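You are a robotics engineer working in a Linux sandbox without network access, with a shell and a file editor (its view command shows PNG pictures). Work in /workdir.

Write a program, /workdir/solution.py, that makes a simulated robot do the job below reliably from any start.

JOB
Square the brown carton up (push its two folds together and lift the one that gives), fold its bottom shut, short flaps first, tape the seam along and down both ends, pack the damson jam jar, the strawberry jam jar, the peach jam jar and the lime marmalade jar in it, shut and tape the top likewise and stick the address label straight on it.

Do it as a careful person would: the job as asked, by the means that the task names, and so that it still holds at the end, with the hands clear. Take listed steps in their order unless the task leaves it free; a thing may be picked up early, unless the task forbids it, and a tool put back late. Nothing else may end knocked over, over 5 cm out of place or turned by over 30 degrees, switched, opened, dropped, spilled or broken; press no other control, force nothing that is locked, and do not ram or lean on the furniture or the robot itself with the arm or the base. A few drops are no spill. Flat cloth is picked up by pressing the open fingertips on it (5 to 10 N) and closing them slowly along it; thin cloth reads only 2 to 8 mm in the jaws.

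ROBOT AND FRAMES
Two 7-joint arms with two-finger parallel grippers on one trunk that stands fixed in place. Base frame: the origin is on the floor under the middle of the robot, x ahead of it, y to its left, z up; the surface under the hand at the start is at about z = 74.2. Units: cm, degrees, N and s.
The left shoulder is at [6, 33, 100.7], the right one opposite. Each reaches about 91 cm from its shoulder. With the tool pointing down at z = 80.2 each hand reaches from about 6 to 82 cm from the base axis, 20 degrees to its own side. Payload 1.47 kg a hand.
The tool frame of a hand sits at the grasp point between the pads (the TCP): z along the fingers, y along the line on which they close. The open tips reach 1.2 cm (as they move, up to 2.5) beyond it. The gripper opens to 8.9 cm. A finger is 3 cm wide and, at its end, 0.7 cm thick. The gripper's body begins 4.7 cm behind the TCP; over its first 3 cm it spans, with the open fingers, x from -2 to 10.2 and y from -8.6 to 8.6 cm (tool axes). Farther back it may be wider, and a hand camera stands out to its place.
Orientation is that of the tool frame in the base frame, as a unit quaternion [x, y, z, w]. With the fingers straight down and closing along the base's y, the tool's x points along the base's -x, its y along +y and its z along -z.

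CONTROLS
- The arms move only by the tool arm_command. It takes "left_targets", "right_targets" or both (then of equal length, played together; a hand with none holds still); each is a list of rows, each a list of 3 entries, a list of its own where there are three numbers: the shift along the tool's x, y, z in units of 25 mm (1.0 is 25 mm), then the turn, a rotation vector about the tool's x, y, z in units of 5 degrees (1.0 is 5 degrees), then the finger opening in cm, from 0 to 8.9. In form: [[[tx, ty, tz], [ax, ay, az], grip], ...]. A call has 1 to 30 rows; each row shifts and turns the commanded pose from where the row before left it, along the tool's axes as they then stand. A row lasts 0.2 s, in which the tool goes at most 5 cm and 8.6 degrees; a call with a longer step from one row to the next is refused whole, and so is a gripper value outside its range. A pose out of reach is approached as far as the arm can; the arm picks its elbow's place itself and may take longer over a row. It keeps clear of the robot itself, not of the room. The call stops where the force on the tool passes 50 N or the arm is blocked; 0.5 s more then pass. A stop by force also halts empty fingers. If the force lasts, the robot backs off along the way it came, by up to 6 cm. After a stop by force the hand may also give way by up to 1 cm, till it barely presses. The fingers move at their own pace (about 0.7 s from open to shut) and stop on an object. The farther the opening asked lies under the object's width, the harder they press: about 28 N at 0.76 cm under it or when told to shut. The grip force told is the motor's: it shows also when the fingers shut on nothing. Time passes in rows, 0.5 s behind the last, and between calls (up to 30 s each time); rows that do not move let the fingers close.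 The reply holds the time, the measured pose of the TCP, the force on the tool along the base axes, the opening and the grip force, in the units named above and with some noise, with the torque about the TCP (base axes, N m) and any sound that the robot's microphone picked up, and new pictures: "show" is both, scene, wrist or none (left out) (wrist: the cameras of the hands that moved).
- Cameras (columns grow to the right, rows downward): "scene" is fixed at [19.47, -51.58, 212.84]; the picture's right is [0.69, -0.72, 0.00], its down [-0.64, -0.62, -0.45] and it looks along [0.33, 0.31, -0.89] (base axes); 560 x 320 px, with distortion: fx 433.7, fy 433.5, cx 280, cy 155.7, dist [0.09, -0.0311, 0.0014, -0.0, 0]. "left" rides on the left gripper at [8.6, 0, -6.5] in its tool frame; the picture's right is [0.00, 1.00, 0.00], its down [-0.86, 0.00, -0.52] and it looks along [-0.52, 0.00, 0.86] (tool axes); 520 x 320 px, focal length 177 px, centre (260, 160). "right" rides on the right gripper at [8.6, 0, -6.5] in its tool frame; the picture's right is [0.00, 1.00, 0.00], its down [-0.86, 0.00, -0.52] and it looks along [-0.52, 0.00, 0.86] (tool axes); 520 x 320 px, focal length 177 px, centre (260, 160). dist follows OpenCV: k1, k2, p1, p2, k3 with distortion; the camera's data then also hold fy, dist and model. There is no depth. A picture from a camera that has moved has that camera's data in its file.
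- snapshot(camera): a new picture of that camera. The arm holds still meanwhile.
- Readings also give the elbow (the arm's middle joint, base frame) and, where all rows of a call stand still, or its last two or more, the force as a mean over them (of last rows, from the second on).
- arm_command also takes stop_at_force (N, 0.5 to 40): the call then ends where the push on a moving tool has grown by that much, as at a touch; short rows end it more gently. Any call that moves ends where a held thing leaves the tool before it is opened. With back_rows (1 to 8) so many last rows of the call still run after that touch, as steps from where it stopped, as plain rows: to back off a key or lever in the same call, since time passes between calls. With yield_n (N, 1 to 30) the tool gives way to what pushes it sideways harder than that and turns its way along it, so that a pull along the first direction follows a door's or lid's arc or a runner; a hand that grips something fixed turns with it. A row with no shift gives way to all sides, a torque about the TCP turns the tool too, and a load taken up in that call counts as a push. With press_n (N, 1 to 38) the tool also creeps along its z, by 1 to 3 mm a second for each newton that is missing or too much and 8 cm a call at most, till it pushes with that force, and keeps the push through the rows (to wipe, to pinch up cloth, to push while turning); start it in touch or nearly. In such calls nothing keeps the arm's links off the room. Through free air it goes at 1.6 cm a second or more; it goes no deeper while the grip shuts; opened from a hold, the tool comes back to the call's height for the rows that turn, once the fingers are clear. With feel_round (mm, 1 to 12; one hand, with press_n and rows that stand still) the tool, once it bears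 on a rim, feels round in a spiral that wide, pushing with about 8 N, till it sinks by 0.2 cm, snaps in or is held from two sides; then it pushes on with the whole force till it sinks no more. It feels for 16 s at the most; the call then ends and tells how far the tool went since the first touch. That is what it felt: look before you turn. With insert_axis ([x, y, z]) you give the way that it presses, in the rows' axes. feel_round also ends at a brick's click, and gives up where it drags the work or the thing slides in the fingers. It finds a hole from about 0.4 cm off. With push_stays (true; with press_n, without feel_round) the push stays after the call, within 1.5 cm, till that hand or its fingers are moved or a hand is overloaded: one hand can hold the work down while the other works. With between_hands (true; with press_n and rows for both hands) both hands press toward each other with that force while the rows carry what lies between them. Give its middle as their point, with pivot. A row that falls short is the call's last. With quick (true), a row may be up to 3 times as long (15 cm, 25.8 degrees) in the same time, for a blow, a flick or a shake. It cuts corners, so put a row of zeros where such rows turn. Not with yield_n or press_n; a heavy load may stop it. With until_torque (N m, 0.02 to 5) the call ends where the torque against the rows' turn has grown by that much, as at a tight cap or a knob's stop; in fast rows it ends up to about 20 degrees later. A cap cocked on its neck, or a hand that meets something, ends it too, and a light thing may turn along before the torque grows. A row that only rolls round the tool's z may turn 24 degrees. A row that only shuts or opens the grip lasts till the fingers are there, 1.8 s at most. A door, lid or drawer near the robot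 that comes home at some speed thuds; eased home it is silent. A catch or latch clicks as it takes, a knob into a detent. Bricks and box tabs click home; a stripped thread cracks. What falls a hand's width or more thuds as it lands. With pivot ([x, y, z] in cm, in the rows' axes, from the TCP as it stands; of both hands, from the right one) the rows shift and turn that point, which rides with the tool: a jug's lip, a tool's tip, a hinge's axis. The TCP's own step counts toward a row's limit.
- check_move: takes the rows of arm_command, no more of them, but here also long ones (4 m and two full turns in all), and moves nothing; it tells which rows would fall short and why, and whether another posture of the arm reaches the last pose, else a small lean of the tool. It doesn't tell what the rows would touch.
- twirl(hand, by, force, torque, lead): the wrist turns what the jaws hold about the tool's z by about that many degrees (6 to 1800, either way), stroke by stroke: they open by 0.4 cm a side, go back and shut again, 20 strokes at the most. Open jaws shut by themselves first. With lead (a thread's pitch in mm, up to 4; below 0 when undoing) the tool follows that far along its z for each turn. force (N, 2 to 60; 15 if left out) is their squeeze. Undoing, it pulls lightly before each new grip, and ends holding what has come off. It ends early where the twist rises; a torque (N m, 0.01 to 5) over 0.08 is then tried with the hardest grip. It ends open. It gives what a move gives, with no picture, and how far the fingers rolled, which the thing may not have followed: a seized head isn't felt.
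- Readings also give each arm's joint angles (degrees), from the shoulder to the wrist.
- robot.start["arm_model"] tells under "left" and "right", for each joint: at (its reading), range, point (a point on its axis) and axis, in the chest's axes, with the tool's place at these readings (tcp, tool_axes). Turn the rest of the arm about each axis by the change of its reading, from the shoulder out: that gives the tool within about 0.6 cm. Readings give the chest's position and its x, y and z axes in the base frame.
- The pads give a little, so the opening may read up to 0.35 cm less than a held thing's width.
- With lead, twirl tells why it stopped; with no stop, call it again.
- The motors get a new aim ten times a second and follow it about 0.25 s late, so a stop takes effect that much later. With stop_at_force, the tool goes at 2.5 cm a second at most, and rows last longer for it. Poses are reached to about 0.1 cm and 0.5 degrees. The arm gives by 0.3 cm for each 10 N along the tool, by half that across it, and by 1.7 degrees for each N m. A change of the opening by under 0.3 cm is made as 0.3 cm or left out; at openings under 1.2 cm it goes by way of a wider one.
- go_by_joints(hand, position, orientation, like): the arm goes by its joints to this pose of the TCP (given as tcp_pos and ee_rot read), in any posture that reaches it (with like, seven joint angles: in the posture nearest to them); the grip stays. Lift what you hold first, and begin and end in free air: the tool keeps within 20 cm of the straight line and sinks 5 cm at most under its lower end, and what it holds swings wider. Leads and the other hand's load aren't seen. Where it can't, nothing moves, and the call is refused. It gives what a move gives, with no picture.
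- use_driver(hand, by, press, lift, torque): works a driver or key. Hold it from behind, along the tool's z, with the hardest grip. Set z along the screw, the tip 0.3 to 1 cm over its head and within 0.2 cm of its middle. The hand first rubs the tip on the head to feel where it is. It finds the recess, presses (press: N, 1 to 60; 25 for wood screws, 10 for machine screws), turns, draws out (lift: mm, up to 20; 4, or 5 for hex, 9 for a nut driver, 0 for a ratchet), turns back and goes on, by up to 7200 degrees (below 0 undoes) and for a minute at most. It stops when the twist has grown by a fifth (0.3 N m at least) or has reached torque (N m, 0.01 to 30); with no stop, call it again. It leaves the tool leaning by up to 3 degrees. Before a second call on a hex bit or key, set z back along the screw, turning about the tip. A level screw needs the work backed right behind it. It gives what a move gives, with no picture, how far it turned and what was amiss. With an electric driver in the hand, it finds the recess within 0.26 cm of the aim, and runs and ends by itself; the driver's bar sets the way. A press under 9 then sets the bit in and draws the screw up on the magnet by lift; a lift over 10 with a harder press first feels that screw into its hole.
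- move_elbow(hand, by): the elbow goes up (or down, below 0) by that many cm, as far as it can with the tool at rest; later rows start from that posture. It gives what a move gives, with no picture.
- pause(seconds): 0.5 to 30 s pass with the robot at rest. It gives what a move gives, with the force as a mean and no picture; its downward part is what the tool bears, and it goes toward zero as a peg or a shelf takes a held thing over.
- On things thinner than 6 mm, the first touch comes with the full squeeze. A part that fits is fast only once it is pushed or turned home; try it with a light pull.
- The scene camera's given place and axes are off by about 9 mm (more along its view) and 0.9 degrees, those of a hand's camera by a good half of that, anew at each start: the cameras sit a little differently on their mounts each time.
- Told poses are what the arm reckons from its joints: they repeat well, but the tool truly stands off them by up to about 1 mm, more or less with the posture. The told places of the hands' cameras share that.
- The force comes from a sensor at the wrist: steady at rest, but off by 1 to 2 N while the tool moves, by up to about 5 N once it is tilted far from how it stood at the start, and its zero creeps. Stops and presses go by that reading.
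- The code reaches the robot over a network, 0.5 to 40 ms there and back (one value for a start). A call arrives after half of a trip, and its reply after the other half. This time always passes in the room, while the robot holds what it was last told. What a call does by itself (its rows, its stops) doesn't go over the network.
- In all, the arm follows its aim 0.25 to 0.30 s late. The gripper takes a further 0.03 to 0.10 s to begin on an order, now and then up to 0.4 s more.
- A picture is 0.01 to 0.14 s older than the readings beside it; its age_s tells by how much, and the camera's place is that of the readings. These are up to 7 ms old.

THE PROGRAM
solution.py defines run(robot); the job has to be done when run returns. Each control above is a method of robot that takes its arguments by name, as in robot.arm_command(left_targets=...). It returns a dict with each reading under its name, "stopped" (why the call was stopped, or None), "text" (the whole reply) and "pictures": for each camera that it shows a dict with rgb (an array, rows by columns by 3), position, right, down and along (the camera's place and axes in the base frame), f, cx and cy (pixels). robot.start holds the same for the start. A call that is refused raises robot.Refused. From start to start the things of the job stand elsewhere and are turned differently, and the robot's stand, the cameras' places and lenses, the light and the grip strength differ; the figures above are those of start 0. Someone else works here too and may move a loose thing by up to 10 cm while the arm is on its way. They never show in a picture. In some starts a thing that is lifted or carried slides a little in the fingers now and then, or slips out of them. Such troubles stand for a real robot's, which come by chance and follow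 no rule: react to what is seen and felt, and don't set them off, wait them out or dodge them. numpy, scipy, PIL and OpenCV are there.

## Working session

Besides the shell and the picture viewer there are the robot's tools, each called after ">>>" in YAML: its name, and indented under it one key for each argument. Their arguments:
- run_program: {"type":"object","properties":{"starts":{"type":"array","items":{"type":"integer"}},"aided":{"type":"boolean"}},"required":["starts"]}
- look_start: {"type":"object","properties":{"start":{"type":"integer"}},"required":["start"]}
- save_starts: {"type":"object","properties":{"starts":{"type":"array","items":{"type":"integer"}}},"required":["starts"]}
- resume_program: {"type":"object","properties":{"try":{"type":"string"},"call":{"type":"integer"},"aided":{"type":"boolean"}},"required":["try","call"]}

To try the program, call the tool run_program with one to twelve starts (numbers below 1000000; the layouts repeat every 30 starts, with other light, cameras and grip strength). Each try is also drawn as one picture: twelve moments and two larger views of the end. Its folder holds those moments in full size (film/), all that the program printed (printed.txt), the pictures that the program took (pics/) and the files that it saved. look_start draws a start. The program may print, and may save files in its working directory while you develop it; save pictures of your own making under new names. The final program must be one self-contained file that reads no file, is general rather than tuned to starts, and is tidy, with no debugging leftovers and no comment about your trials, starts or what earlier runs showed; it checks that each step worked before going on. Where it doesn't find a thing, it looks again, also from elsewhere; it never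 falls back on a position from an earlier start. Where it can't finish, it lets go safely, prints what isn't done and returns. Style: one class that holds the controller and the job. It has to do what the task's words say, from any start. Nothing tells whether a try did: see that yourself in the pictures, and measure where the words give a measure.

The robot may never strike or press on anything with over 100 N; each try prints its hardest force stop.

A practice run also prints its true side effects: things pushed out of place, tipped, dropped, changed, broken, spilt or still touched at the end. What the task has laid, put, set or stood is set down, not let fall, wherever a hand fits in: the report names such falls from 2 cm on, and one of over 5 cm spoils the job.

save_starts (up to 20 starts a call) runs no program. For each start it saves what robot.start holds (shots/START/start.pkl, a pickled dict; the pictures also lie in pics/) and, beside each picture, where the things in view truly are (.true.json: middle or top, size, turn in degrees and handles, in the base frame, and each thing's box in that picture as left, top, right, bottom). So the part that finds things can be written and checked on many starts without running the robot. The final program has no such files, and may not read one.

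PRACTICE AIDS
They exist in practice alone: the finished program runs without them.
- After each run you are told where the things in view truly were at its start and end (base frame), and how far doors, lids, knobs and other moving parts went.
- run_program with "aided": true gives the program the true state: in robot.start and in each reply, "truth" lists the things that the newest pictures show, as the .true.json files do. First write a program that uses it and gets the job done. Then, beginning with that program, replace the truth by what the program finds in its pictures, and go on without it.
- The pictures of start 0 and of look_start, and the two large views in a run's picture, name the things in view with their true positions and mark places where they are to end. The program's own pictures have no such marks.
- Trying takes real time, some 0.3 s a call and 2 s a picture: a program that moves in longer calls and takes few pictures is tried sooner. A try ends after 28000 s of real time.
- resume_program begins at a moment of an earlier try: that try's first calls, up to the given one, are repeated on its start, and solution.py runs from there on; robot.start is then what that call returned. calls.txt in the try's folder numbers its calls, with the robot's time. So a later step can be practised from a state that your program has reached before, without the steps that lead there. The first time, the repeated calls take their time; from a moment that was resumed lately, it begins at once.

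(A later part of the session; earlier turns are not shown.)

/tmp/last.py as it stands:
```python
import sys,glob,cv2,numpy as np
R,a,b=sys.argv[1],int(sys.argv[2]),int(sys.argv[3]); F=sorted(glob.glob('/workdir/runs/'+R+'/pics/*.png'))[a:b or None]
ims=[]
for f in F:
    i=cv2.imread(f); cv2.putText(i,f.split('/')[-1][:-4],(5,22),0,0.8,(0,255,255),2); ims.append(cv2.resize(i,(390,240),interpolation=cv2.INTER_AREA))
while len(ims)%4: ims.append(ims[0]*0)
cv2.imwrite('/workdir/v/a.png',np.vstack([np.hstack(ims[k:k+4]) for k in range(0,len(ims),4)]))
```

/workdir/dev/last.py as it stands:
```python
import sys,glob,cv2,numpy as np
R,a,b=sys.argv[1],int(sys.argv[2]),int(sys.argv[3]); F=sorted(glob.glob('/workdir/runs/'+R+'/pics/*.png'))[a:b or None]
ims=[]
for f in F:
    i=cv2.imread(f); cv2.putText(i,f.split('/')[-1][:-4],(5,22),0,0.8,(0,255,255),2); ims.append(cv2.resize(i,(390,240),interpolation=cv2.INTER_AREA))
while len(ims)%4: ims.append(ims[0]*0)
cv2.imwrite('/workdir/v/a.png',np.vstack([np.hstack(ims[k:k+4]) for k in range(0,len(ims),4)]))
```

>>> run_program:
  starts: [347,348,349,350,351,352,353,354,355,356,357,358]

```text
start 347: the program ran to its end; ended at 1100 s after 561 calls; force stops 0; side effects: none; picture: runs/114_start347/film.png
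truly, at the start (base frame, cm): damson jam jar middle [58.0, 3.3, 77.1], turned 87.0 degrees; brown carton inside top [56.9, -20.8, 81.5], turned -108.0 degrees; strawberry jam jar middle [48.9, 4.5, 77.1], turned 135.0 degrees; peach jam jar middle [53.7, 14.0, 77.1], turned 19.0 degrees; lime marmalade jar middle [68.8, 16.2, 77.1], turned 177.0 degrees; address label middle [71.0, 3.0, 81.5], turned -90.0 degrees; brown carton front bottom flap middle [52.9, -19.5, 74.4], turned to 0.0 degrees (shut 90.0, open 0.0); brown carton left bottom flap middle [54.2, -16.8, 75.0], turned to 0.0 degrees (shut 90.0, open 0.0); brown carton back bottom flap middle [48.6, -32.8, 75.3], turned to 0.0 degrees (shut 90.0, open 0.0); brown carton left wall middle [61.6, -19.2, 75.0], turned to 2.0 degrees (shut 90.0, open 0.0); brown carton back wall middle [56.3, -35.3, 75.3], turned to 178.0 degrees (shut 90.0, open 0.0); label feeder middle [73.6, 3.0, 77.7], turned -90.0 degrees; brown carton left top flap middle [68.9, -21.6, 75.0], turned to 0.0 degrees (shut 90.0, open 0.0); brown carton front top flap middle [68.4, -24.5, 74.4], turned to 0.0 degrees (shut 90.0, open 0.0); brown carton back top flap middle [64.0, -37.8, 75.3], turned to 0.0 degrees (shut 90.0, open 0.0)
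truly, at the end (base frame, cm): brown carton middle [66.6, -15.7, 78.9], turned -41.0 degrees; address label middle [61.7, -21.1, 83.7], turned -131.0 degrees; brown carton back top flap middle [59.6, -24.0, 83.5], turned to 90.0 degrees (shut 90.0, open 0.0); brown carton left top flap middle [57.0, -16.8, 83.1], turned to 89.7 degrees (shut 90.0, open 0.0); brown carton back wall middle [57.3, -26.7, 78.9], turned to 90.8 degrees (shut 90.0, open 0.0); brown carton front top flap middle [64.2, -18.4, 83.5], turned to 90.0 degrees (shut 90.0, open 0.0); brown carton left wall middle [54.2, -14.5, 78.9], turned to 89.2 degrees (shut 90.0, open 0.0); brown carton right wall middle [69.6, -27.9, 78.9], turned to 89.2 degrees (shut 90.0, open 0.0)
truly, parts that move: brown carton front bottom flap turns from 90 (shut) to 0 (open) degrees: 0 at the start, -0.3 to 90.3 on the way, 90 at the end; brown carton left bottom flap turns from 90 (shut) to 0 (open) degrees: 0 at the start, 0 to 103.3 on the way, 89.7 at the end; brown carton back bottom flap turns from 90 (shut) to 0 (open) degrees: 0 at the start, -1.9 to 90.3 on the way, 90 at the end; brown carton left wall turns from 90 (shut) to 0 (open) degrees: 2 at the start, 2 to 135 on the way, 89.2 at the end; brown carton back wall turns from 90 (shut) to 0 (open) degrees: 178 at the start, 45 to 178 on the way, 90.8 at the end; brown carton left top flap turns from 90 (shut) to 0 (open) degrees: 0 at the start, -2.7 to 90 on the way, 89.7 at the end; brown carton front top flap turns from 90 (shut) to 0 (open) degrees: 0 at the start, -62.7 to 90.3 on the way, 90 at the end; brown carton back top flap turns from 90 (shut) to 0 (open) degrees: 0 at the start, -60.8 to 90.3 on the way, 90 at the end

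start 348: the program ran to its end; ended at 805 s after 458 calls; force stops 0; side effects: none; picture: runs/114_start348/film.png
truly, at the start (base frame, cm): damson jam jar middle [52.7, 1.9, 77.1], turned -3.0 degrees; brown carton inside top [62.9, -24.8, 81.5], turned -105.0 degrees; strawberry jam jar middle [60.8, -6.2, 77.1], turned 46.0 degrees; peach jam jar middle [53.0, -6.3, 77.1], turned 178.0 degrees; lime marmalade jar middle [59.8, 11.0, 77.1], turned 147.0 degrees; address label middle [71.2, 3.8, 81.5], turned -86.0 degrees; brown carton front bottom flap middle [58.9, -23.7, 74.4], turned to 0.0 degrees (shut 90.0, open 0.0); brown carton left bottom flap middle [60.0, -20.9, 75.0], turned to 0.0 degrees (shut 90.0, open 0.0); brown carton back bottom flap middle [55.1, -37.2, 75.3], turned to 0.0 degrees (shut 90.0, open 0.0); brown carton left wall middle [67.5, -22.9, 75.0], turned to 2.0 degrees (shut 90.0, open 0.0); brown carton back wall middle [63.0, -39.3, 75.3], turned to 178.0 degrees (shut 90.0, open 0.0); brown carton right bottom flap middle [54.7, -40.2, 74.6], turned to -0.0 degrees (shut 90.0, open 0.0); brown carton left top flap middle [75.0, -25.0, 75.0], turned to 0.0 degrees (shut 90.0, open 0.0); brown carton front top flap middle [74.5, -28.0, 74.4], turned to 0.0 degrees (shut 90.0, open 0.0); brown carton back top flap middle [70.8, -41.5, 75.3], turned to 0.0 degrees (shut 90.0, open 0.0); label feeder middle [73.8, 4.0, 77.7], turned -86.0 degrees
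truly, at the end (base frame, cm): brown carton middle [66.4, -24.2, 78.9], turned -50.0 degrees; damson jam jar middle [60.3, -23.6, 78.0], turned -29.0 degrees; brown carton inside top [60.9, -28.8, 75.0], turned -50.0 degrees; strawberry jam jar middle [66.2, -30.7, 78.0], turned 103.0 degrees; peach jam jar middle [50.0, -1.1, 76.5], turned -132.0 degrees; lime marmalade jar middle [59.8, 11.0, 77.1], turned 147.0 degrees; address label middle [71.2, 3.8, 81.5], turned -86.0 degrees; brown carton back top flap middle [54.0, -34.8, 86.5], turned to -33.5 degrees (shut 90.0, open 0.0); brown carton left top flap middle [54.4, -21.0, 86.7], turned to -1.0 degrees (shut 90.0, open 0.0); brown carton right top flap middle [67.5, -36.7, 86.7], turned to -1.4 degrees (shut 90.0, open 0.0); brown carton back wall middle [55.5, -33.5, 78.9], turned to 91.0 degrees (shut 90.0, open 0.0); brown carton front top flap middle [67.7, -23.1, 86.7], turned to -27.5 degrees (shut 90.0, open 0.0); brown carton left wall middle [54.4, -21.0, 78.9], turned to 89.0 degrees (shut 90.0, open 0.0); brown carton right wall middle [67.5, -36.7, 78.9], turned to 89.0 degrees (shut 90.0, open 0.0); brown carton back bottom flap middle [58.2, -31.3, 74.4], turned to 90.0 degrees (shut 90.0, open 0.0); brown carton left bottom flap middle [56.7, -23.7, 74.7], turned to 89.7 degrees (shut 90.0, open 0.0)
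truly, parts that move: brown carton front bottom flap turns from 90 (shut) to 0 (open) degrees: 0 at the start, -0.5 to 90.3 on the way, 90 at the end; brown carton left bottom flap turns from 90 (shut) to 0 (open) degrees: 0 at the start, 0 to 102.4 on the way, 89.7 at the end; brown carton back bottom flap turns from 90 (shut) to 0 (open) degrees: 0 at the start, 0 to 90.3 on the way, 90 at the end; brown carton left wall turns from 90 (shut) to 0 (open) degrees: 2 at the start, 2 to 135 on the way, 89 at the end; brown carton back wall turns from 90 (shut) to 0 (open) degrees: 178 at the start, 45 to 178 on the way, 91 at the end; brown carton right bottom flap turns from 90 (shut) to 0 (open) degrees: -0 at the start, -0 to 106.5 on the way, 89.7 at the end; brown carton left top flap turns from 90 (shut) to 0 (open) degrees: 0 at the start, -1 to 0 on the way, -1 at the end; brown carton front top flap turns from 90 (shut) to 0 (open) degrees: 0 at the start, -63.1 to 1.1 on the way, -27.5 at the end
Stopped because the fingers missed the peach jam jar. Not done: packing the peach jam jar, packing the lime marmalade jar, shutting and taping its top, sticking the label on.

start 349: the program ran to its end; ended at 1147 s after 603 calls; force stops 0; side effects: none; picture: runs/114_start349/film.png
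truly, at the start (base frame, cm): damson jam jar middle [65.0, 21.2, 77.1], turned 55.0 degrees; brown carton inside top [62.8, -12.0, 81.5], turned -89.0 degrees; strawberry jam jar middle [65.4, 10.8, 77.1], turned 173.0 degrees; peach jam jar middle [74.9, 24.1, 77.1], turned 25.0 degrees; lime marmalade jar middle [74.5, 10.0, 77.1], turned 81.0 degrees; address label middle [86.0, 13.0, 81.5], turned -90.0 degrees; brown carton front bottom flap middle [58.6, -12.0, 74.4], turned to 0.0 degrees (shut 90.0, open 0.0); brown carton left bottom flap middle [58.9, -9.0, 75.0], turned to 0.0 degrees (shut 90.0, open 0.0); brown carton back bottom flap middle [58.8, -26.0, 75.3], turned to 0.0 degrees (shut 90.0, open 0.0); brown carton left wall middle [66.7, -8.9, 75.0], turned to 2.0 degrees (shut 90.0, open 0.0); brown carton back wall middle [66.9, -25.9, 75.3], turned to 178.0 degrees (shut 90.0, open 0.0); brown carton left top flap middle [74.4, -8.8, 75.0], turned to 0.0 degrees (shut 90.0, open 0.0); brown carton front top flap middle [74.9, -11.8, 74.4], turned to 0.0 degrees (shut 90.0, open 0.0); brown carton back top flap middle [75.0, -25.8, 75.3], turned to 0.0 degrees (shut 90.0, open 0.0)
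truly, at the end (base frame, cm): brown carton middle [72.7, -13.1, 78.9], turned -41.0 degrees; address label middle [67.8, -18.3, 83.7], turned -130.0 degrees; brown carton back top flap middle [65.6, -21.2, 83.5], turned to 90.0 degrees (shut 90.0, open 0.0); brown carton back wall middle [63.3, -23.9, 78.9], turned to 89.8 degrees (shut 90.0, open 0.0); brown carton left top flap middle [62.9, -14.2, 83.1], turned to 89.7 degrees (shut 90.0, open 0.0); brown carton front top flap middle [70.4, -15.8, 83.5], turned to 90.0 degrees (shut 90.0, open 0.0); brown carton left wall middle [60.2, -11.9, 78.9], turned to 90.2 degrees (shut 90.0, open 0.0)
truly, parts that move: brown carton front bottom flap turns from 90 (shut) to 0 (open) degrees: 0 at the start, -1.5 to 90.3 on the way, 90 at the end; brown carton left bottom flap turns from 90 (shut) to 0 (open) degrees: 0 at the start, 0 to 101.2 on the way, 89.7 at the end; brown carton back bottom flap turns from 90 (shut) to 0 (open) degrees: 0 at the start, -1.5 to 90.3 on the way, 90 at the end; brown carton left wall turns from 90 (shut) to 0 (open) degrees: 2 at the start, 2 to 135 on the way, 90.2 at the end; brown carton back wall turns from 90 (shut) to 0 (open) degrees: 178 at the start, 45 to 178 on the way, 89.8 at the end; brown carton left top flap turns from 90 (shut) to 0 (open) degrees: 0 at the start, -2.4 to 90 on the way, 89.7 at the end; brown carton front top flap turns from 90 (shut) to 0 (open) degrees: 0 at the start, -62.6 to 90.3 on the way, 90 at the end; brown carton back top flap turns from 90 (shut) to 0 (open) degrees: 0 at the start, -59.6 to 90.3 on the way, 90 at the end

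start 350: the program ran to its end; ended at 1126 s after 579 calls; force stops 0; side effects: none; picture: runs/114_start350/film.png
truly, at the start (base frame, cm): brown carton middle [67.3, -26.8, 74.4], turned -88.0 degrees; damson jam jar middle [59.3, 4.7, 77.1], turned 158.0 degrees; brown carton inside top [63.3, -27.0, 81.5], turned -88.0 degrees; strawberry jam jar middle [58.8, -4.7, 77.1], turned -127.0 degrees; peach jam jar middle [66.9, 11.2, 77.1], turned -7.0 degrees; lime marmalade jar middle [69.8, -2.0, 77.1], turned 8.0 degrees; address label middle [80.7, -0.5, 81.5], turned -89.0 degrees; brown carton left bottom flap middle [59.4, -24.1, 75.0], turned to 0.0 degrees (shut 90.0, open 0.0); brown carton front bottom flap middle [59.1, -27.1, 74.4], turned to 0.0 degrees (shut 90.0, open 0.0); brown carton back bottom flap middle [59.6, -41.1, 75.3], turned to 0.0 degrees (shut 90.0, open 0.0); brown carton left wall middle [67.1, -23.8, 75.0], turned to 2.0 degrees (shut 90.0, open 0.0)
truly, at the end (base frame, cm): brown carton middle [68.9, -21.6, 78.9], turned -46.0 degrees; address label middle [63.5, -26.7, 83.7], turned -135.0 degrees; brown carton back top flap middle [61.2, -29.2, 83.5], turned to 89.9 degrees (shut 90.0, open 0.0); brown carton left top flap middle [59.2, -21.9, 83.1], turned to 89.7 degrees (shut 90.0, open 0.0); brown carton back wall middle [58.7, -31.7, 78.9], turned to 90.2 degrees (shut 90.0, open 0.0); brown carton right top flap middle [68.4, -31.4, 83.1], turned to 89.7 degrees (shut 90.0, open 0.0); brown carton front top flap middle [66.4, -24.1, 83.5], turned to 90.0 degrees (shut 90.0, open 0.0); brown carton left wall middle [56.7, -19.4, 78.9], turned to 89.8 degrees (shut 90.0, open 0.0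)
truly, parts that move: brown carton left bottom flap turns from 90 (shut) to 0 (open) degrees: 0 at the start, 0 to 101 on the way, 89.7 at the end; brown carton front bottom flap turns from 90 (shut) to 0 (open) degrees: 0 at the start, -0.6 to 90.3 on the way, 90 at the end; brown carton back bottom flap turns from 90 (shut) to 0 (open) degrees: 0 at the start, 0 to 90.4 on the way, 90 at the end; brown carton left wall turns from 90 (shut) to 0 (open) degrees: 2 at the start, 2 to 135 on the way, 89.8 at the end; brown carton back wall turns from 90 (shut) to 0 (open) degrees: 178 at the start, 45 to 178 on the way, 90.2 at the end; brown carton left top flap turns from 90 (shut) to 0 (open) degrees: 0 at the start, -3.8 to 90 on the way, 89.7 at the end; brown carton front top flap turns from 90 (shut) to 0 (open) degrees: 0 at the start, -62.7 to 90.4 on the way, 90 at the end; brown carton back top flap turns from 90 (shut) to 0 (open) degrees: 0 at the start, -60.8 to 90.3 on the way, 89.9 at the end

start 351: the program ran to its end; ended at 1131 s after 578 calls; force stops 0; side effects: none; picture: runs/114_start351/film.png
truly, at the start (base frame, cm): damson jam jar middle [60.5, 24.8, 77.1], turned 36.0 degrees; brown carton inside top [57.0, -9.6, 81.5], turned -96.0 degrees; strawberry jam jar middle [53.1, 12.2, 77.1], turned -3.0 degrees; peach jam jar middle [73.3, 24.4, 77.1], turned -159.0 degrees; lime marmalade jar middle [60.8, 7.7, 77.1], turned -64.0 degrees; address label middle [74.9, 11.9, 81.5], turned -92.0 degrees; brown carton left bottom flap middle [53.5, -6.2, 75.0], turned to 0.0 degrees (shut 90.0, open 0.0); brown carton front bottom flap middle [52.8, -9.1, 74.4], turned to 0.0 degrees (shut 90.0, open 0.0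); brown carton back bottom flap middle [51.4, -23.0, 75.3], turned to 0.0 degrees (shut 90.0, open 0.0); brown carton left wall middle [61.2, -7.0, 75.0], turned to 2.0 degrees (shut 90.0, open 0.0); brown carton back wall middle [59.4, -23.9, 75.3], turned to 178.0 degrees (shut 90.0, open 0.0); brown carton left top flap middle [68.9, -7.8, 75.0], turned to 0.0 degrees (shut 90.0, open 0.0); brown carton front top flap middle [69.0, -10.8, 74.4], turned to 0.0 degrees (shut 90.0, open 0.0); brown carton back top flap middle [67.5, -24.8, 75.3], turned to 0.0 degrees (shut 90.0, open 0.0)
truly, at the end (base frame, cm): brown carton middle [64.6, -12.0, 78.9], turned -38.0 degrees; address label middle [59.9, -17.8, 83.7], turned -128.0 degrees; brown carton back top flap middle [58.0, -20.6, 83.5], turned to 90.0 degrees (shut 90.0, open 0.0); brown carton back wall middle [55.8, -23.4, 78.9], turned to 90.7 degrees (shut 90.0, open 0.0); brown carton right top flap middle [65.4, -21.8, 83.1], turned to 89.7 degrees (shut 90.0, open 0.0); brown carton left top flap middle [55.0, -13.6, 83.1], turned to 89.7 degrees (shut 90.0, open 0.0); brown carton front top flap middle [62.4, -14.8, 83.5], turned to 90.0 degrees (shut 90.0, open 0.0); brown carton right wall middle [68.2, -24.0, 78.9], turned to 89.3 degrees (shut 90.0, open 0.0); brown carton left wall middle [52.2, -11.4, 78.9], turned to 89.3 degrees (shut 90.0, open 0.0)
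truly, parts that move: brown carton left bottom flap turns from 90 (shut) to 0 (open) degrees: 0 at the start, 0 to 101.2 on the way, 89.7 at the end; brown carton front bottom flap turns from 90 (shut) to 0 (open) degrees: 0 at the start, 0 to 90.3 on the way, 90 at the end; brown carton back bottom flap turns from 90 (shut) to 0 (open) degrees: 0 at the start, 0 to 90.4 on the way, 90 at the end; brown carton left wall turns from 90 (shut) to 0 (open) degrees: 2 at the start, 2 to 134.8 on the way, 89.3 at the end; brown carton back wall turns from 90 (shut) to 0 (open) degrees: 178 at the start, 45.2 to 178 on the way, 90.7 at the end; brown carton left top flap turns from 90 (shut) to 0 (open) degrees: 0 at the start, -2.7 to 90 on the way, 89.7 at the end; brown carton front top flap turns from 90 (shut) to 0 (open) degrees: 0 at the start, -62.8 to 90.3 on the way, 90 at the end; brown carton back top flap turns from 90 (shut) to 0 (open) degrees: 0 at the start, -60.1 to 90.3 on the way, 90 at the end

start 352: the program ran to its end; ended at 1117 s after 578 calls; force stops 0; side effects: none; picture: runs/114_start352/film.png
truly, at the start (base frame, cm): damson jam jar middle [60.3, 21.1, 77.1], turned 140.0 degrees; brown carton inside top [67.1, -17.1, 81.5], turned -107.0 degrees; strawberry jam jar middle [60.4, 8.1, 77.1], turned -168.0 degrees; peach jam jar middle [70.6, 21.1, 77.1], turned -137.0 degrees; lime marmalade jar middle [68.1, 4.4, 77.1], turned 112.0 degrees; address label middle [81.0, 8.0, 81.5], turned -90.0 degrees; brown carton back bottom flap middle [59.1, -29.3, 75.3], turned to 0.0 degrees (shut 90.0, open 0.0); brown carton front bottom flap middle [63.1, -15.9, 74.4], turned to 0.0 degrees (shut 90.0, open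 0.0); brown carton left bottom flap middle [64.4, -13.1, 75.0], turned to 0.0 degrees (shut 90.0, open 0.0); brown carton right bottom flap middle [58.6, -32.2, 74.6], turned to -0.0 degrees (shut 90.0, open 0.0); brown carton back wall middle [66.8, -31.6, 75.3], turned to 178.0 degrees (shut 90.0, open 0.0); brown carton left wall middle [71.8, -15.3, 75.0], turned to 2.0 degrees (shut 90.0, open 0.0); brown carton back top flap middle [74.6, -34.0, 75.3], turned to 0.0 degrees (shut 90.0, open 0.0); brown carton left top flap middle [79.2, -17.6, 75.0], turned to 0.0 degrees (shut 90.0, open 0.0); brown carton front top flap middle [78.7, -20.6, 74.4], turned to 0.0 degrees (shut 90.0, open 0.0)
truly, at the end (base frame, cm): brown carton middle [67.7, -14.2, 78.9], turned -41.0 degrees; address label middle [63.0, -19.7, 83.7], turned -130.0 degrees; brown carton back top flap middle [60.9, -22.6, 83.5], turned to 90.0 degrees (shut 90.0, open 0.0); brown carton back wall middle [58.5, -25.3, 78.9], turned to 91.1 degrees (shut 90.0, open 0.0); brown carton left top flap middle [58.2, -15.4, 83.1], turned to 89.7 degrees (shut 90.0, open 0.0); brown carton right top flap middle [68.1, -24.1, 83.1], turned to 89.7 degrees (shut 90.0, open 0.0); brown carton front top flap middle [65.4, -16.9, 83.5], turned to 90.0 degrees (shut 90.0, open 0.0); brown carton left wall middle [55.4, -13.1, 78.9], turned to 88.9 degrees (shut 90.0, open 0.0); brown carton right wall middle [70.8, -26.4, 78.9], turned to 88.9 degrees (shut 90.0, open 0.0)
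truly, parts that move: brown carton back bottom flap turns from 90 (shut) to 0 (open) degrees: 0 at the start, 0 to 90.3 on the way, 90 at the end; brown carton front bottom flap turns from 90 (shut) to 0 (open) degrees: 0 at the start, -0.1 to 90.3 on the way, 90 at the end; brown carton left bottom flap turns from 90 (shut) to 0 (open) degrees: 0 at the start, 0 to 102.2 on the way, 89.7 at the end; brown carton right bottom flap turns from 90 (shut) to 0 (open) degrees: -0 at the start, -0 to 104.1 on the way, 89.7 at the end; brown carton back wall turns from 90 (shut) to 0 (open) degrees: 178 at the start, 45 to 178 on the way, 91.1 at the end; brown carton left wall turns from 90 (shut) to 0 (open) degrees: 2 at the start, 2 to 135 on the way, 88.9 at the end; brown carton back top flap turns from 90 (shut) to 0 (open) degrees: 0 at the start, -61 to 90.3 on the way, 90 at the end; brown carton left top flap turns from 90 (shut) to 0 (open) degrees: 0 at the start, -4 to 90 on the way, 89.7 at the end

start 353: the program ran to its end; ended at 1112 s after 571 calls; force stops 0; side effects: none; picture: runs/114_start353/film.png
truly, at the start (base frame, cm): brown carton middle [59.8, -12.6, 74.4], turned -109.0 degrees; damson jam jar middle [52.1, 20.0, 77.1], turned 113.0 degrees; brown carton inside top [56.1, -11.3, 81.5], turned -109.0 degrees; strawberry jam jar middle [60.2, 9.1, 77.1], turned -101.0 degrees; peach jam jar middle [50.4, 8.8, 77.1], turned -55.0 degrees; lime marmalade jar middle [63.7, 23.5, 77.1], turned 173.0 degrees; address label middle [71.0, 13.0, 81.5], turned -90.0 degrees; brown carton back bottom flap middle [47.5, -23.2, 75.3], turned to 0.0 degrees (shut 90.0, open 0.0); brown carton front bottom flap middle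 [52.1, -9.9, 74.4], turned to 0.0 degrees (shut 90.0, open 0.0); brown carton left bottom flap middle [53.5, -7.2, 75.0], turned to 0.0 degrees (shut 90.0, open 0.0); brown carton back wall middle [55.2, -25.8, 75.3], turned to 178.0 degrees (shut 90.0, open 0.0); brown carton left wall middle [60.8, -9.7, 75.0], turned to 2.0 degrees (shut 90.0, open 0.0); label feeder middle [73.6, 13.0, 77.7], turned -90.0 degrees; brown carton back top flap middle [62.9, -28.5, 75.3], turned to 0.0 degrees (shut 90.0, open 0.0); brown carton left top flap middle [68.1, -12.3, 75.0], turned to 0.0 degrees (shut 90.0, open 0.0); brown carton front top flap middle [67.5, -15.2, 74.4], turned to 0.0 degrees (shut 90.0, open 0.0)
truly, at the end (base frame, cm): brown carton middle [65.0, -11.6, 78.9], turned -37.0 degrees; address label middle [60.4, -17.0, 83.7], turned -126.0 degrees; brown carton back top flap middle [58.5, -20.2, 83.5], turned to 90.0 degrees (shut 90.0, open 0.0); brown carton back wall middle [56.4, -23.1, 78.9], turned to 90.5 degrees (shut 90.0, open 0.0); brown carton left top flap middle [55.4, -13.3, 83.1], turned to 89.7 degrees (shut 90.0, open 0.0); brown carton right top flap middle [65.9, -21.3, 83.1], turned to 89.7 degrees (shut 90.0, open 0.0); brown carton front top flap middle [62.8, -14.4, 83.5], turned to 90.0 degrees (shut 90.0, open 0.0); brown carton left wall middle [52.6, -11.2, 78.9], turned to 89.5 degrees (shut 90.0, open 0.0); red tape gun middle [62.7, -50.9, 76.9], turned -4.0 degrees
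truly, parts that move: brown carton back bottom flap turns from 90 (shut) to 0 (open) degrees: 0 at the start, -1.5 to 90.3 on the way, 90 at the end; brown carton front bottom flap turns from 90 (shut) to 0 (open) degrees: 0 at the start, 0 to 90.3 on the way, 90 at the end; brown carton left bottom flap turns from 90 (shut) to 0 (open) degrees: 0 at the start, 0 to 102.3 on the way, 89.7 at the end; brown carton back wall turns from 90 (shut) to 0 (open) degrees: 178 at the start, 45 to 178 on the way, 90.5 at the end; brown carton left wall turns from 90 (shut) to 0 (open) degrees: 2 at the start, 2 to 135 on the way, 89.5 at the end; brown carton back top flap turns from 90 (shut) to 0 (open) degrees: 0 at the start, -59.6 to 90.3 on the way, 90 at the end; brown carton left top flap turns from 90 (shut) to 0 (open) degrees: 0 at the start, -4 to 90 on the way, 89.7 at the end; brown carton front top flap turns from 90 (shut) to 0 (open) degrees: 0 at the start, -62.7 to 90.3 on the way, 90 at the end

start 354: the program ran to its end; ended at 1131 s after 583 calls; force stops 0; side effects: none; picture: runs/114_start354/film.png
truly, at the start (base frame, cm): brown carton middle [62.3, -6.5, 74.4], turned -84.0 degrees; damson jam jar middle [54.4, 28.8, 77.1], turned -106.0 degrees; brown carton inside top [58.3, -6.9, 81.5], turned -84.0 degrees; strawberry jam jar middle [51.2, 10.3, 77.2], turned -150.0 degrees; peach jam jar middle [64.7, 31.6, 77.1], turned -54.0 degrees; lime marmalade jar middle [64.0, 13.5, 77.1], turned -90.0 degrees; address label middle [76.0, 18.0, 81.5], turned -90.0 degrees; brown carton back bottom flap middle [55.5, -21.2, 75.3], turned to 0.0 degrees (shut 90.0, open 0.0); brown carton right bottom flap middle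 [56.2, -24.1, 74.6], turned to -0.0 degrees (shut 90.0, open 0.0); brown carton front bottom flap middle [54.2, -7.3, 74.4], turned to 0.0 degrees (shut 90.0, open 0.0); brown carton left bottom flap middle [54.3, -4.2, 75.0], turned to 0.0 degrees (shut 90.0, open 0.0); label feeder middle [78.6, 18.0, 77.7], turned -90.0 degrees; brown carton back wall middle [63.6, -20.4, 75.3], turned to 178.0 degrees (shut 90.0, open 0.0); brown carton right wall middle [63.9, -23.4, 74.6], turned to 2.0 degrees (shut 90.0, open 0.0); brown carton left wall middle [62.0, -3.5, 75.0], turned to 2.0 degrees (shut 90.0, open 0.0); brown carton back top flap middle [71.7, -19.6, 75.3], turned to 0.0 degrees (shut 90.0, open 0.0)
truly, at the end (base frame, cm): brown carton middle [63.7, -9.9, 78.9], turned -36.0 degrees; address label middle [59.4, -16.0, 83.7], turned -125.0 degrees; brown carton back top flap middle [57.7, -18.9, 83.5], turned to 90.0 degrees (shut 90.0, open 0.0); brown carton back wall middle [55.7, -21.8, 78.9], turned to 91.7 degrees (shut 90.0, open 0.0); brown carton right top flap middle [65.0, -19.7, 83.1], turned to 89.7 degrees (shut 90.0, open 0.0); brown carton left top flap middle [54.4, -11.9, 83.1], turned to 89.7 degrees (shut 90.0, open 0.0); brown carton front top flap middle [61.6, -12.8, 83.5], turned to 90.0 degrees (shut 90.0, open 0.0); brown carton right wall middle [68.0, -21.8, 78.9], turned to 88.3 degrees (shut 90.0, open 0.0); brown carton left wall middle [51.4, -9.9, 78.9], turned to 88.3 degrees (shut 90.0, open 0.0)
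truly, parts that move: brown carton back bottom flap turns from 90 (shut) to 0 (open) degrees: 0 at the start, -1.4 to 90.3 on the way, 90 at the end; brown carton right bottom flap turns from 90 (shut) to 0 (open) degrees: -0 at the start, -0 to 109.5 on the way, 89.7 at the end; brown carton front bottom flap turns from 90 (shut) to 0 (open) degrees: 0 at the start, 0 to 90.3 on the way, 90 at the end; brown carton left bottom flap turns from 90 (shut) to 0 (open) degrees: 0 at the start, 0 to 102.5 on the way, 89.7 at the end; brown carton back wall turns from 90 (shut) to 0 (open) degrees: 178 at the start, 45 to 178 on the way, 91.7 at the end; brown carton right wall turns from 90 (shut) to 0 (open) degrees: 2 at the start, 2 to 135 on the way, 88.3 at the end; brown carton left wall turns from 90 (shut) to 0 (open) degrees: 2 at the start, 2 to 135 on the way, 88.3 at the end; brown carton back top flap turns from 90 (shut) to 0 (open) degrees: 0 at the start, -61.5 to 90.3 on the way, 90 at the end

start 355: the program ran to its end; ended at 1138 s after 586 calls; force stops 0; side effects: none; picture: runs/114_start355/film.png
truly, at the start (base frame, cm): damson jam jar middle [54.3, 12.7, 77.1], turned -138.0 degrees; brown carton inside top [60.0, -6.3, 81.5], turned -106.0 degrees; strawberry jam jar middle [66.8, 30.8, 77.1], turned -143.0 degrees; peach jam jar middle [55.2, 21.5, 77.1], turned -79.0 degrees; lime marmalade jar middle [63.9, 15.2, 77.1], turned -143.0 degrees; address label middle [75.0, 19.0, 81.5], turned -90.0 degrees; brown carton back bottom flap middle [52.2, -18.7, 75.3], turned to 0.0 degrees (shut 90.0, open 0.0); brown carton back wall middle [60.1, -20.9, 75.3], turned to 178.0 degrees (shut 90.0, open 0.0);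 brown carton front bottom flap middle [56.0, -5.2, 74.4], turned to 0.0 degrees (shut 90.0, open 0.0); brown carton left bottom flap middle [57.2, -2.4, 75.0], turned to 0.0 degrees (shut 90.0, open 0.0); brown carton left wall middle [64.6, -4.5, 75.0], turned to 2.0 degrees (shut 90.0, open 0.0); brown carton back top flap middle [67.9, -23.0, 75.3], turned to 0.0 degrees (shut 90.0, open 0.0); brown carton front top flap middle [71.7, -9.6, 74.4], turned to 0.0 degrees (shut 90.0, open 0.0); brown carton left top flap middle [72.1, -6.6, 75.0], turned to 0.0 degrees (shut 90.0, open 0.0)
truly, at the end (base frame, cm): brown carton middle [63.0, -9.3, 78.9], turned -36.0 degrees; address label middle [58.4, -15.3, 83.7], turned -126.0 degrees; brown carton back top flap middle [56.7, -18.1, 83.5], turned to 90.0 degrees (shut 90.0, open 0.0); brown carton back wall middle [54.5, -21.0, 78.9], turned to 90.7 degrees (shut 90.0, open 0.0); brown carton left top flap middle [53.4, -11.2, 83.1], turned to 89.7 degrees (shut 90.0, open 0.0); brown carton front top flap middle [60.8, -12.2, 83.5], turned to 90.0 degrees (shut 90.0, open 0.0); brown carton left wall middle [50.6, -9.1, 78.9], turned to 89.3 degrees (shut 90.0, open 0.0)
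truly, parts that move: brown carton back bottom flap turns from 90 (shut) to 0 (open) degrees: 0 at the start, 0 to 90.3 on the way, 90 at the end; brown carton back wall turns from 90 (shut) to 0 (open) degrees: 178 at the start, 45 to 178 on the way, 90.7 at the end; brown carton front bottom flap turns from 90 (shut) to 0 (open) degrees: 0 at the start, -0.1 to 90.3 on the way, 90 at the end; brown carton left bottom flap turns from 90 (shut) to 0 (open) degrees: 0 at the start, 0 to 101.5 on the way, 89.7 at the end; brown carton left wall turns from 90 (shut) to 0 (open) degrees: 2 at the start, 2 to 135 on the way, 89.3 at the end; brown carton back top flap turns from 90 (shut) to 0 (open) degrees: 0 at the start, -60.5 to 90.3 on the way, 90 at the end; brown carton front top flap turns from 90 (shut) to 0 (open) degrees: 0 at the start, -62.6 to 90.3 on the way, 90 at the end; brown carton left top flap turns from 90 (shut) to 0 (open) degrees: 0 at the start, -2.7 to 90 on the way, 89.7 at the end

start 356: the program ran to its end; ended at 1207 s after 635 calls; force stops 0; side effects: none; picture: runs/114_start356/film.png
truly, at the start (base frame, cm): damson jam jar middle [53.5, 23.1, 77.1], turned -109.0 degrees; brown carton inside top [61.0, -11.0, 81.5], turned -90.0 degrees; strawberry jam jar middle [66.5, 17.0, 77.1], turned 94.0 degrees; peach jam jar middle [69.4, 24.0, 77.1], turned -108.0 degrees; lime marmalade jar middle [55.0, 6.7, 77.1], turned -114.0 degrees; address label middle [76.0, 13.0, 81.5], turned -90.0 degrees; brown carton back bottom flap middle [56.9, -25.0, 75.3], turned to 0.0 degrees (shut 90.0, open 0.0); brown carton front bottom flap middle [56.9, -11.0, 74.4], turned to 0.0 degrees (shut 90.0, open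 0.0); brown carton left bottom flap middle [57.3, -8.0, 75.0], turned to 0.0 degrees (shut 90.0, open 0.0); brown carton back wall middle [65.0, -25.0, 75.3], turned to 178.0 degrees (shut 90.0, open 0.0); brown carton left wall middle [65.0, -8.0, 75.0], turned to 2.0 degrees (shut 90.0, open 0.0); brown carton back top flap middle [73.1, -25.0, 75.3], turned to 0.0 degrees (shut 90.0, open 0.0); brown carton left top flap middle [72.7, -8.0, 75.0], turned to 0.0 degrees (shut 90.0, open 0.0); brown carton front top flap middle [73.1, -11.0, 74.4], turned to 0.0 degrees (shut 90.0, open 0.0)
truly, at the end (base frame, cm): brown carton middle [65.2, -12.6, 78.9], turned -38.0 degrees; address label middle [60.6, -18.2, 83.7], turned -128.0 degrees; brown carton back top flap middle [58.7, -21.2, 83.5], turned to 90.0 degrees (shut 90.0, open 0.0); brown carton back wall middle [56.5, -24.0, 78.9], turned to 90.9 degrees (shut 90.0, open 0.0); brown carton left top flap middle [55.7, -14.2, 83.1], turned to 89.7 degrees (shut 90.0, open 0.0); brown carton right top flap middle [66.1, -22.4, 83.1], turned to 89.7 degrees (shut 90.0, open 0.0); brown carton front top flap middle [63.0, -15.4, 83.5], turned to 90.0 degrees (shut 90.0, open 0.0); brown carton left wall middle [52.8, -12.0, 78.9], turned to 89.1 degrees (shut 90.0, open 0.0)
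truly, parts that move: brown carton back bottom flap turns from 90 (shut) to 0 (open) degrees: 0 at the start, 0 to 90.3 on the way, 90 at the end; brown carton front bottom flap turns from 90 (shut) to 0 (open) degrees: 0 at the start, -0.2 to 90.3 on the way, 90 at the end; brown carton left bottom flap turns from 90 (shut) to 0 (open) degrees: 0 at the start, 0 to 103.4 on the way, 89.7 at the end; brown carton back wall turns from 90 (shut) to 0 (open) degrees: 178 at the start, 45.1 to 178 on the way, 90.9 at the end; brown carton left wall turns from 90 (shut) to 0 (open) degrees: 2 at the start, 2 to 134.9 on the way, 89.1 at the end; brown carton back top flap turns from 90 (shut) to 0 (open) degrees: 0 at the start, -61 to 90.3 on the way, 90 at the end; brown carton left top flap turns from 90 (shut) to 0 (open) degrees: 0 at the start, -3.7 to 90 on the way, 89.7 at the end; brown carton front top flap turns from 90 (shut) to 0 (open) degrees: 0 at the start, -62.9 to 90.3 on the way, 90 at the end

start 357: the program ran to its end; ended at 1213 s after 627 calls; force stops 0; side effects: none; picture: runs/114_start357/film.png
truly, at the start (base frame, cm): brown carton middle [64.3, -8.7, 74.4], turned -88.0 degrees; damson jam jar middle [66.8, 30.5, 77.1], turned 35.0 degrees; brown carton inside top [60.3, -8.9, 81.5], turned -88.0 degrees; strawberry jam jar middle [54.2, 24.4, 77.1], turned 105.0 degrees; peach jam jar middle [66.3, 16.6, 77.1], turned 141.0 degrees; lime marmalade jar middle [58.2, 16.0, 77.1], turned 169.0 degrees; address label middle [76.0, 18.0, 81.5], turned -90.0 degrees; brown carton left bottom flap middle [56.5, -6.0, 75.0], turned to 0.0 degrees (shut 90.0, open 0.0); brown carton front bottom flap middle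 [56.2, -9.0, 74.4], turned to 0.0 degrees (shut 90.0, open 0.0); brown carton back bottom flap middle [56.6, -23.0, 75.3], turned to 0.0 degrees (shut 90.0, open 0.0); brown carton left wall middle [64.2, -5.7, 75.0], turned to 2.0 degrees (shut 90.0, open 0.0); brown carton back wall middle [64.7, -22.7, 75.3], turned to 178.0 degrees (shut 90.0, open 0.0); brown carton left top flap middle [71.9, -5.5, 75.0], turned to 0.0 degrees (shut 90.0, open 0.0); brown carton front top flap middle [72.4, -8.5, 74.4], turned to 0.0 degrees (shut 90.0, open 0.0); brown carton back top flap middle [72.8, -22.5, 75.3], turned to 0.0 degrees (shut 90.0, open 0.0); label feeder middle [78.6, 18.0, 77.7], turned -90.0 degrees
truly, at the end (base frame, cm): brown carton middle [64.0, -11.1, 78.9], turned -34.0 degrees; address label middle [60.0, -17.3, 83.7], turned -124.0 degrees; brown carton back top flap middle [58.0, -20.1, 83.5], turned to 89.9 degrees (shut 90.0, open 0.0); brown carton back wall middle [56.0, -23.0, 78.9], turned to 90.7 degrees (shut 90.0, open 0.0); brown carton left top flap middle [54.5, -13.3, 83.1], turned to 89.7 degrees (shut 90.0, open 0.0); brown carton right top flap middle [65.4, -20.8, 83.1], turned to 89.7 degrees (shut 90.0, open 0.0); brown carton front top flap middle [62.0, -14.0, 83.5], turned to 90.0 degrees (shut 90.0, open 0.0); brown carton left wall middle [51.6, -11.3, 78.9], turned to 89.3 degrees (shut 90.0, open 0.0)
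truly, parts that move: brown carton left bottom flap turns from 90 (shut) to 0 (open) degrees: 0 at the start, 0 to 102 on the way, 89.7 at the end; brown carton front bottom flap turns from 90 (shut) to 0 (open) degrees: 0 at the start, -0.3 to 90.3 on the way, 90 at the end; brown carton back bottom flap turns from 90 (shut) to 0 (open) degrees: 0 at the start, 0 to 90.4 on the way, 90 at the end; brown carton left wall turns from 90 (shut) to 0 (open) degrees: 2 at the start, 2 to 135 on the way, 89.3 at the end; brown carton back wall turns from 90 (shut) to 0 (open) degrees: 178 at the start, 45 to 178 on the way, 90.7 at the end; brown carton left top flap turns from 90 (shut) to 0 (open) degrees: 0 at the start, -2.3 to 90 on the way, 89.7 at the end; brown carton front top flap turns from 90 (shut) to 0 (open) degrees: 0 at the start, -62.8 to 90.3 on the way, 90 at the end; brown carton back top flap turns from 90 (shut) to 0 (open) degrees: 0 at the start, -60.9 to 90.3 on the way, 89.9 at the end

start 358: the program ran to its end; ended at 1135 s after 584 calls; force stops 0; side effects: none; picture: runs/114_start358/film.png
truly, at the start (base frame, cm): brown carton middle [66.8, -31.1, 74.4], turned -98.0 degrees; damson jam jar middle [59.6, -5.8, 77.1], turned 28.0 degrees; brown carton inside top [62.8, -30.6, 81.5], turned -98.0 degrees; strawberry jam jar middle [58.4, 11.2, 77.1], turned -7.0 degrees; peach jam jar middle [68.8, 10.1, 77.1], turned -137.0 degrees; lime marmalade jar middle [67.8, -8.7, 77.1], turned -176.0 degrees; address label middle [79.4, -0.8, 81.5], turned -87.0 degrees; brown carton left bottom flap middle [59.5, -27.1, 75.0], turned to 0.0 degrees (shut 90.0, open 0.0); brown carton front bottom flap middle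 [58.7, -30.0, 74.4], turned to 0.0 degrees (shut 90.0, open 0.0); brown carton back bottom flap middle [56.8, -43.9, 75.3], turned to 0.0 degrees (shut 90.0, open 0.0); brown carton left wall middle [67.2, -28.1, 75.0], turned to 2.0 degrees (shut 90.0, open 0.0)
truly, at the end (base frame, cm): brown carton middle [69.0, -20.1, 78.9], turned -46.0 degrees; address label middle [63.7, -24.8, 83.7], turned -136.0 degrees; brown carton back top flap middle [61.4, -27.8, 83.5], turned to 90.0 degrees (shut 90.0, open 0.0); brown carton left top flap middle [59.4, -20.4, 83.1], turned to 89.7 degrees (shut 90.0, open 0.0); brown carton back wall middle [58.8, -30.3, 78.9], turned to 91.1 degrees (shut 90.0, open 0.0); brown carton right top flap middle [68.5, -30.0, 83.1], turned to 89.7 degrees (shut 90.0, open 0.0); brown carton front top flap middle [66.4, -22.6, 83.5], turned to 90.0 degrees (shut 90.0, open 0.0); brown carton left wall middle [56.9, -17.9, 78.9], turned to 88.9 degrees (shut 90.0, open 0.0)
truly, parts that move: brown carton left bottom flap turns from 90 (shut) to 0 (open) degrees: 0 at the start, 0 to 104.9 on the way, 89.7 at the end; brown carton front bottom flap turns from 90 (shut) to 0 (open) degrees: 0 at the start, -0.3 to 90.3 on the way, 90 at the end; brown carton back bottom flap turns from 90 (shut) to 0 (open) degrees: 0 at the start, 0 to 90.3 on the way, 90 at the end; brown carton left wall turns from 90 (shut) to 0 (open) degrees: 2 at the start, 2 to 135 on the way, 88.9 at the end; brown carton back wall turns from 90 (shut) to 0 (open) degrees: 178 at the start, 45 to 178 on the way, 91.1 at the end; brown carton left top flap turns from 90 (shut) to 0 (open) degrees: 0 at the start, -4.2 to 90 on the way, 89.7 at the end; brown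 carton front top flap turns from 90 (shut) to 0 (open) degrees: 0 at the start, -62.9 to 90.3 on the way, 90 at the end; brown carton back top flap turns from 90 (shut) to 0 (open) degrees: 0 at the start, -61.9 to 90.3 on the way, 90 at the end
```

```bash
cd /workdir; ls runs/114_start348/pics/*.png | xargs -n1 basename | tr '\n' ' ' | tail -c 500; echo; python3 dev/last.py 114_start348 -20 0
```

```text
.png 339_right.png 342_left.png 347_right.png 359_right.png 361_right.png 374_right.png 376_right.png 390_right.png 392_left.png 396_left.png 400_right.png 404_right.png 408_right.png 411_right.png 413_right.png 421_right.png 423_left.png 427_left.png 431_right.png 435_right.png 439_right.png 442_right.png 444_right.png 452_right.png 454_left.png 458_left.png 462_right.png 466_right.png 469_right.png 473_right.png 475_right.png 483_right.png 485_left.png 489_left.png 493_right.png 497_right.png 
```

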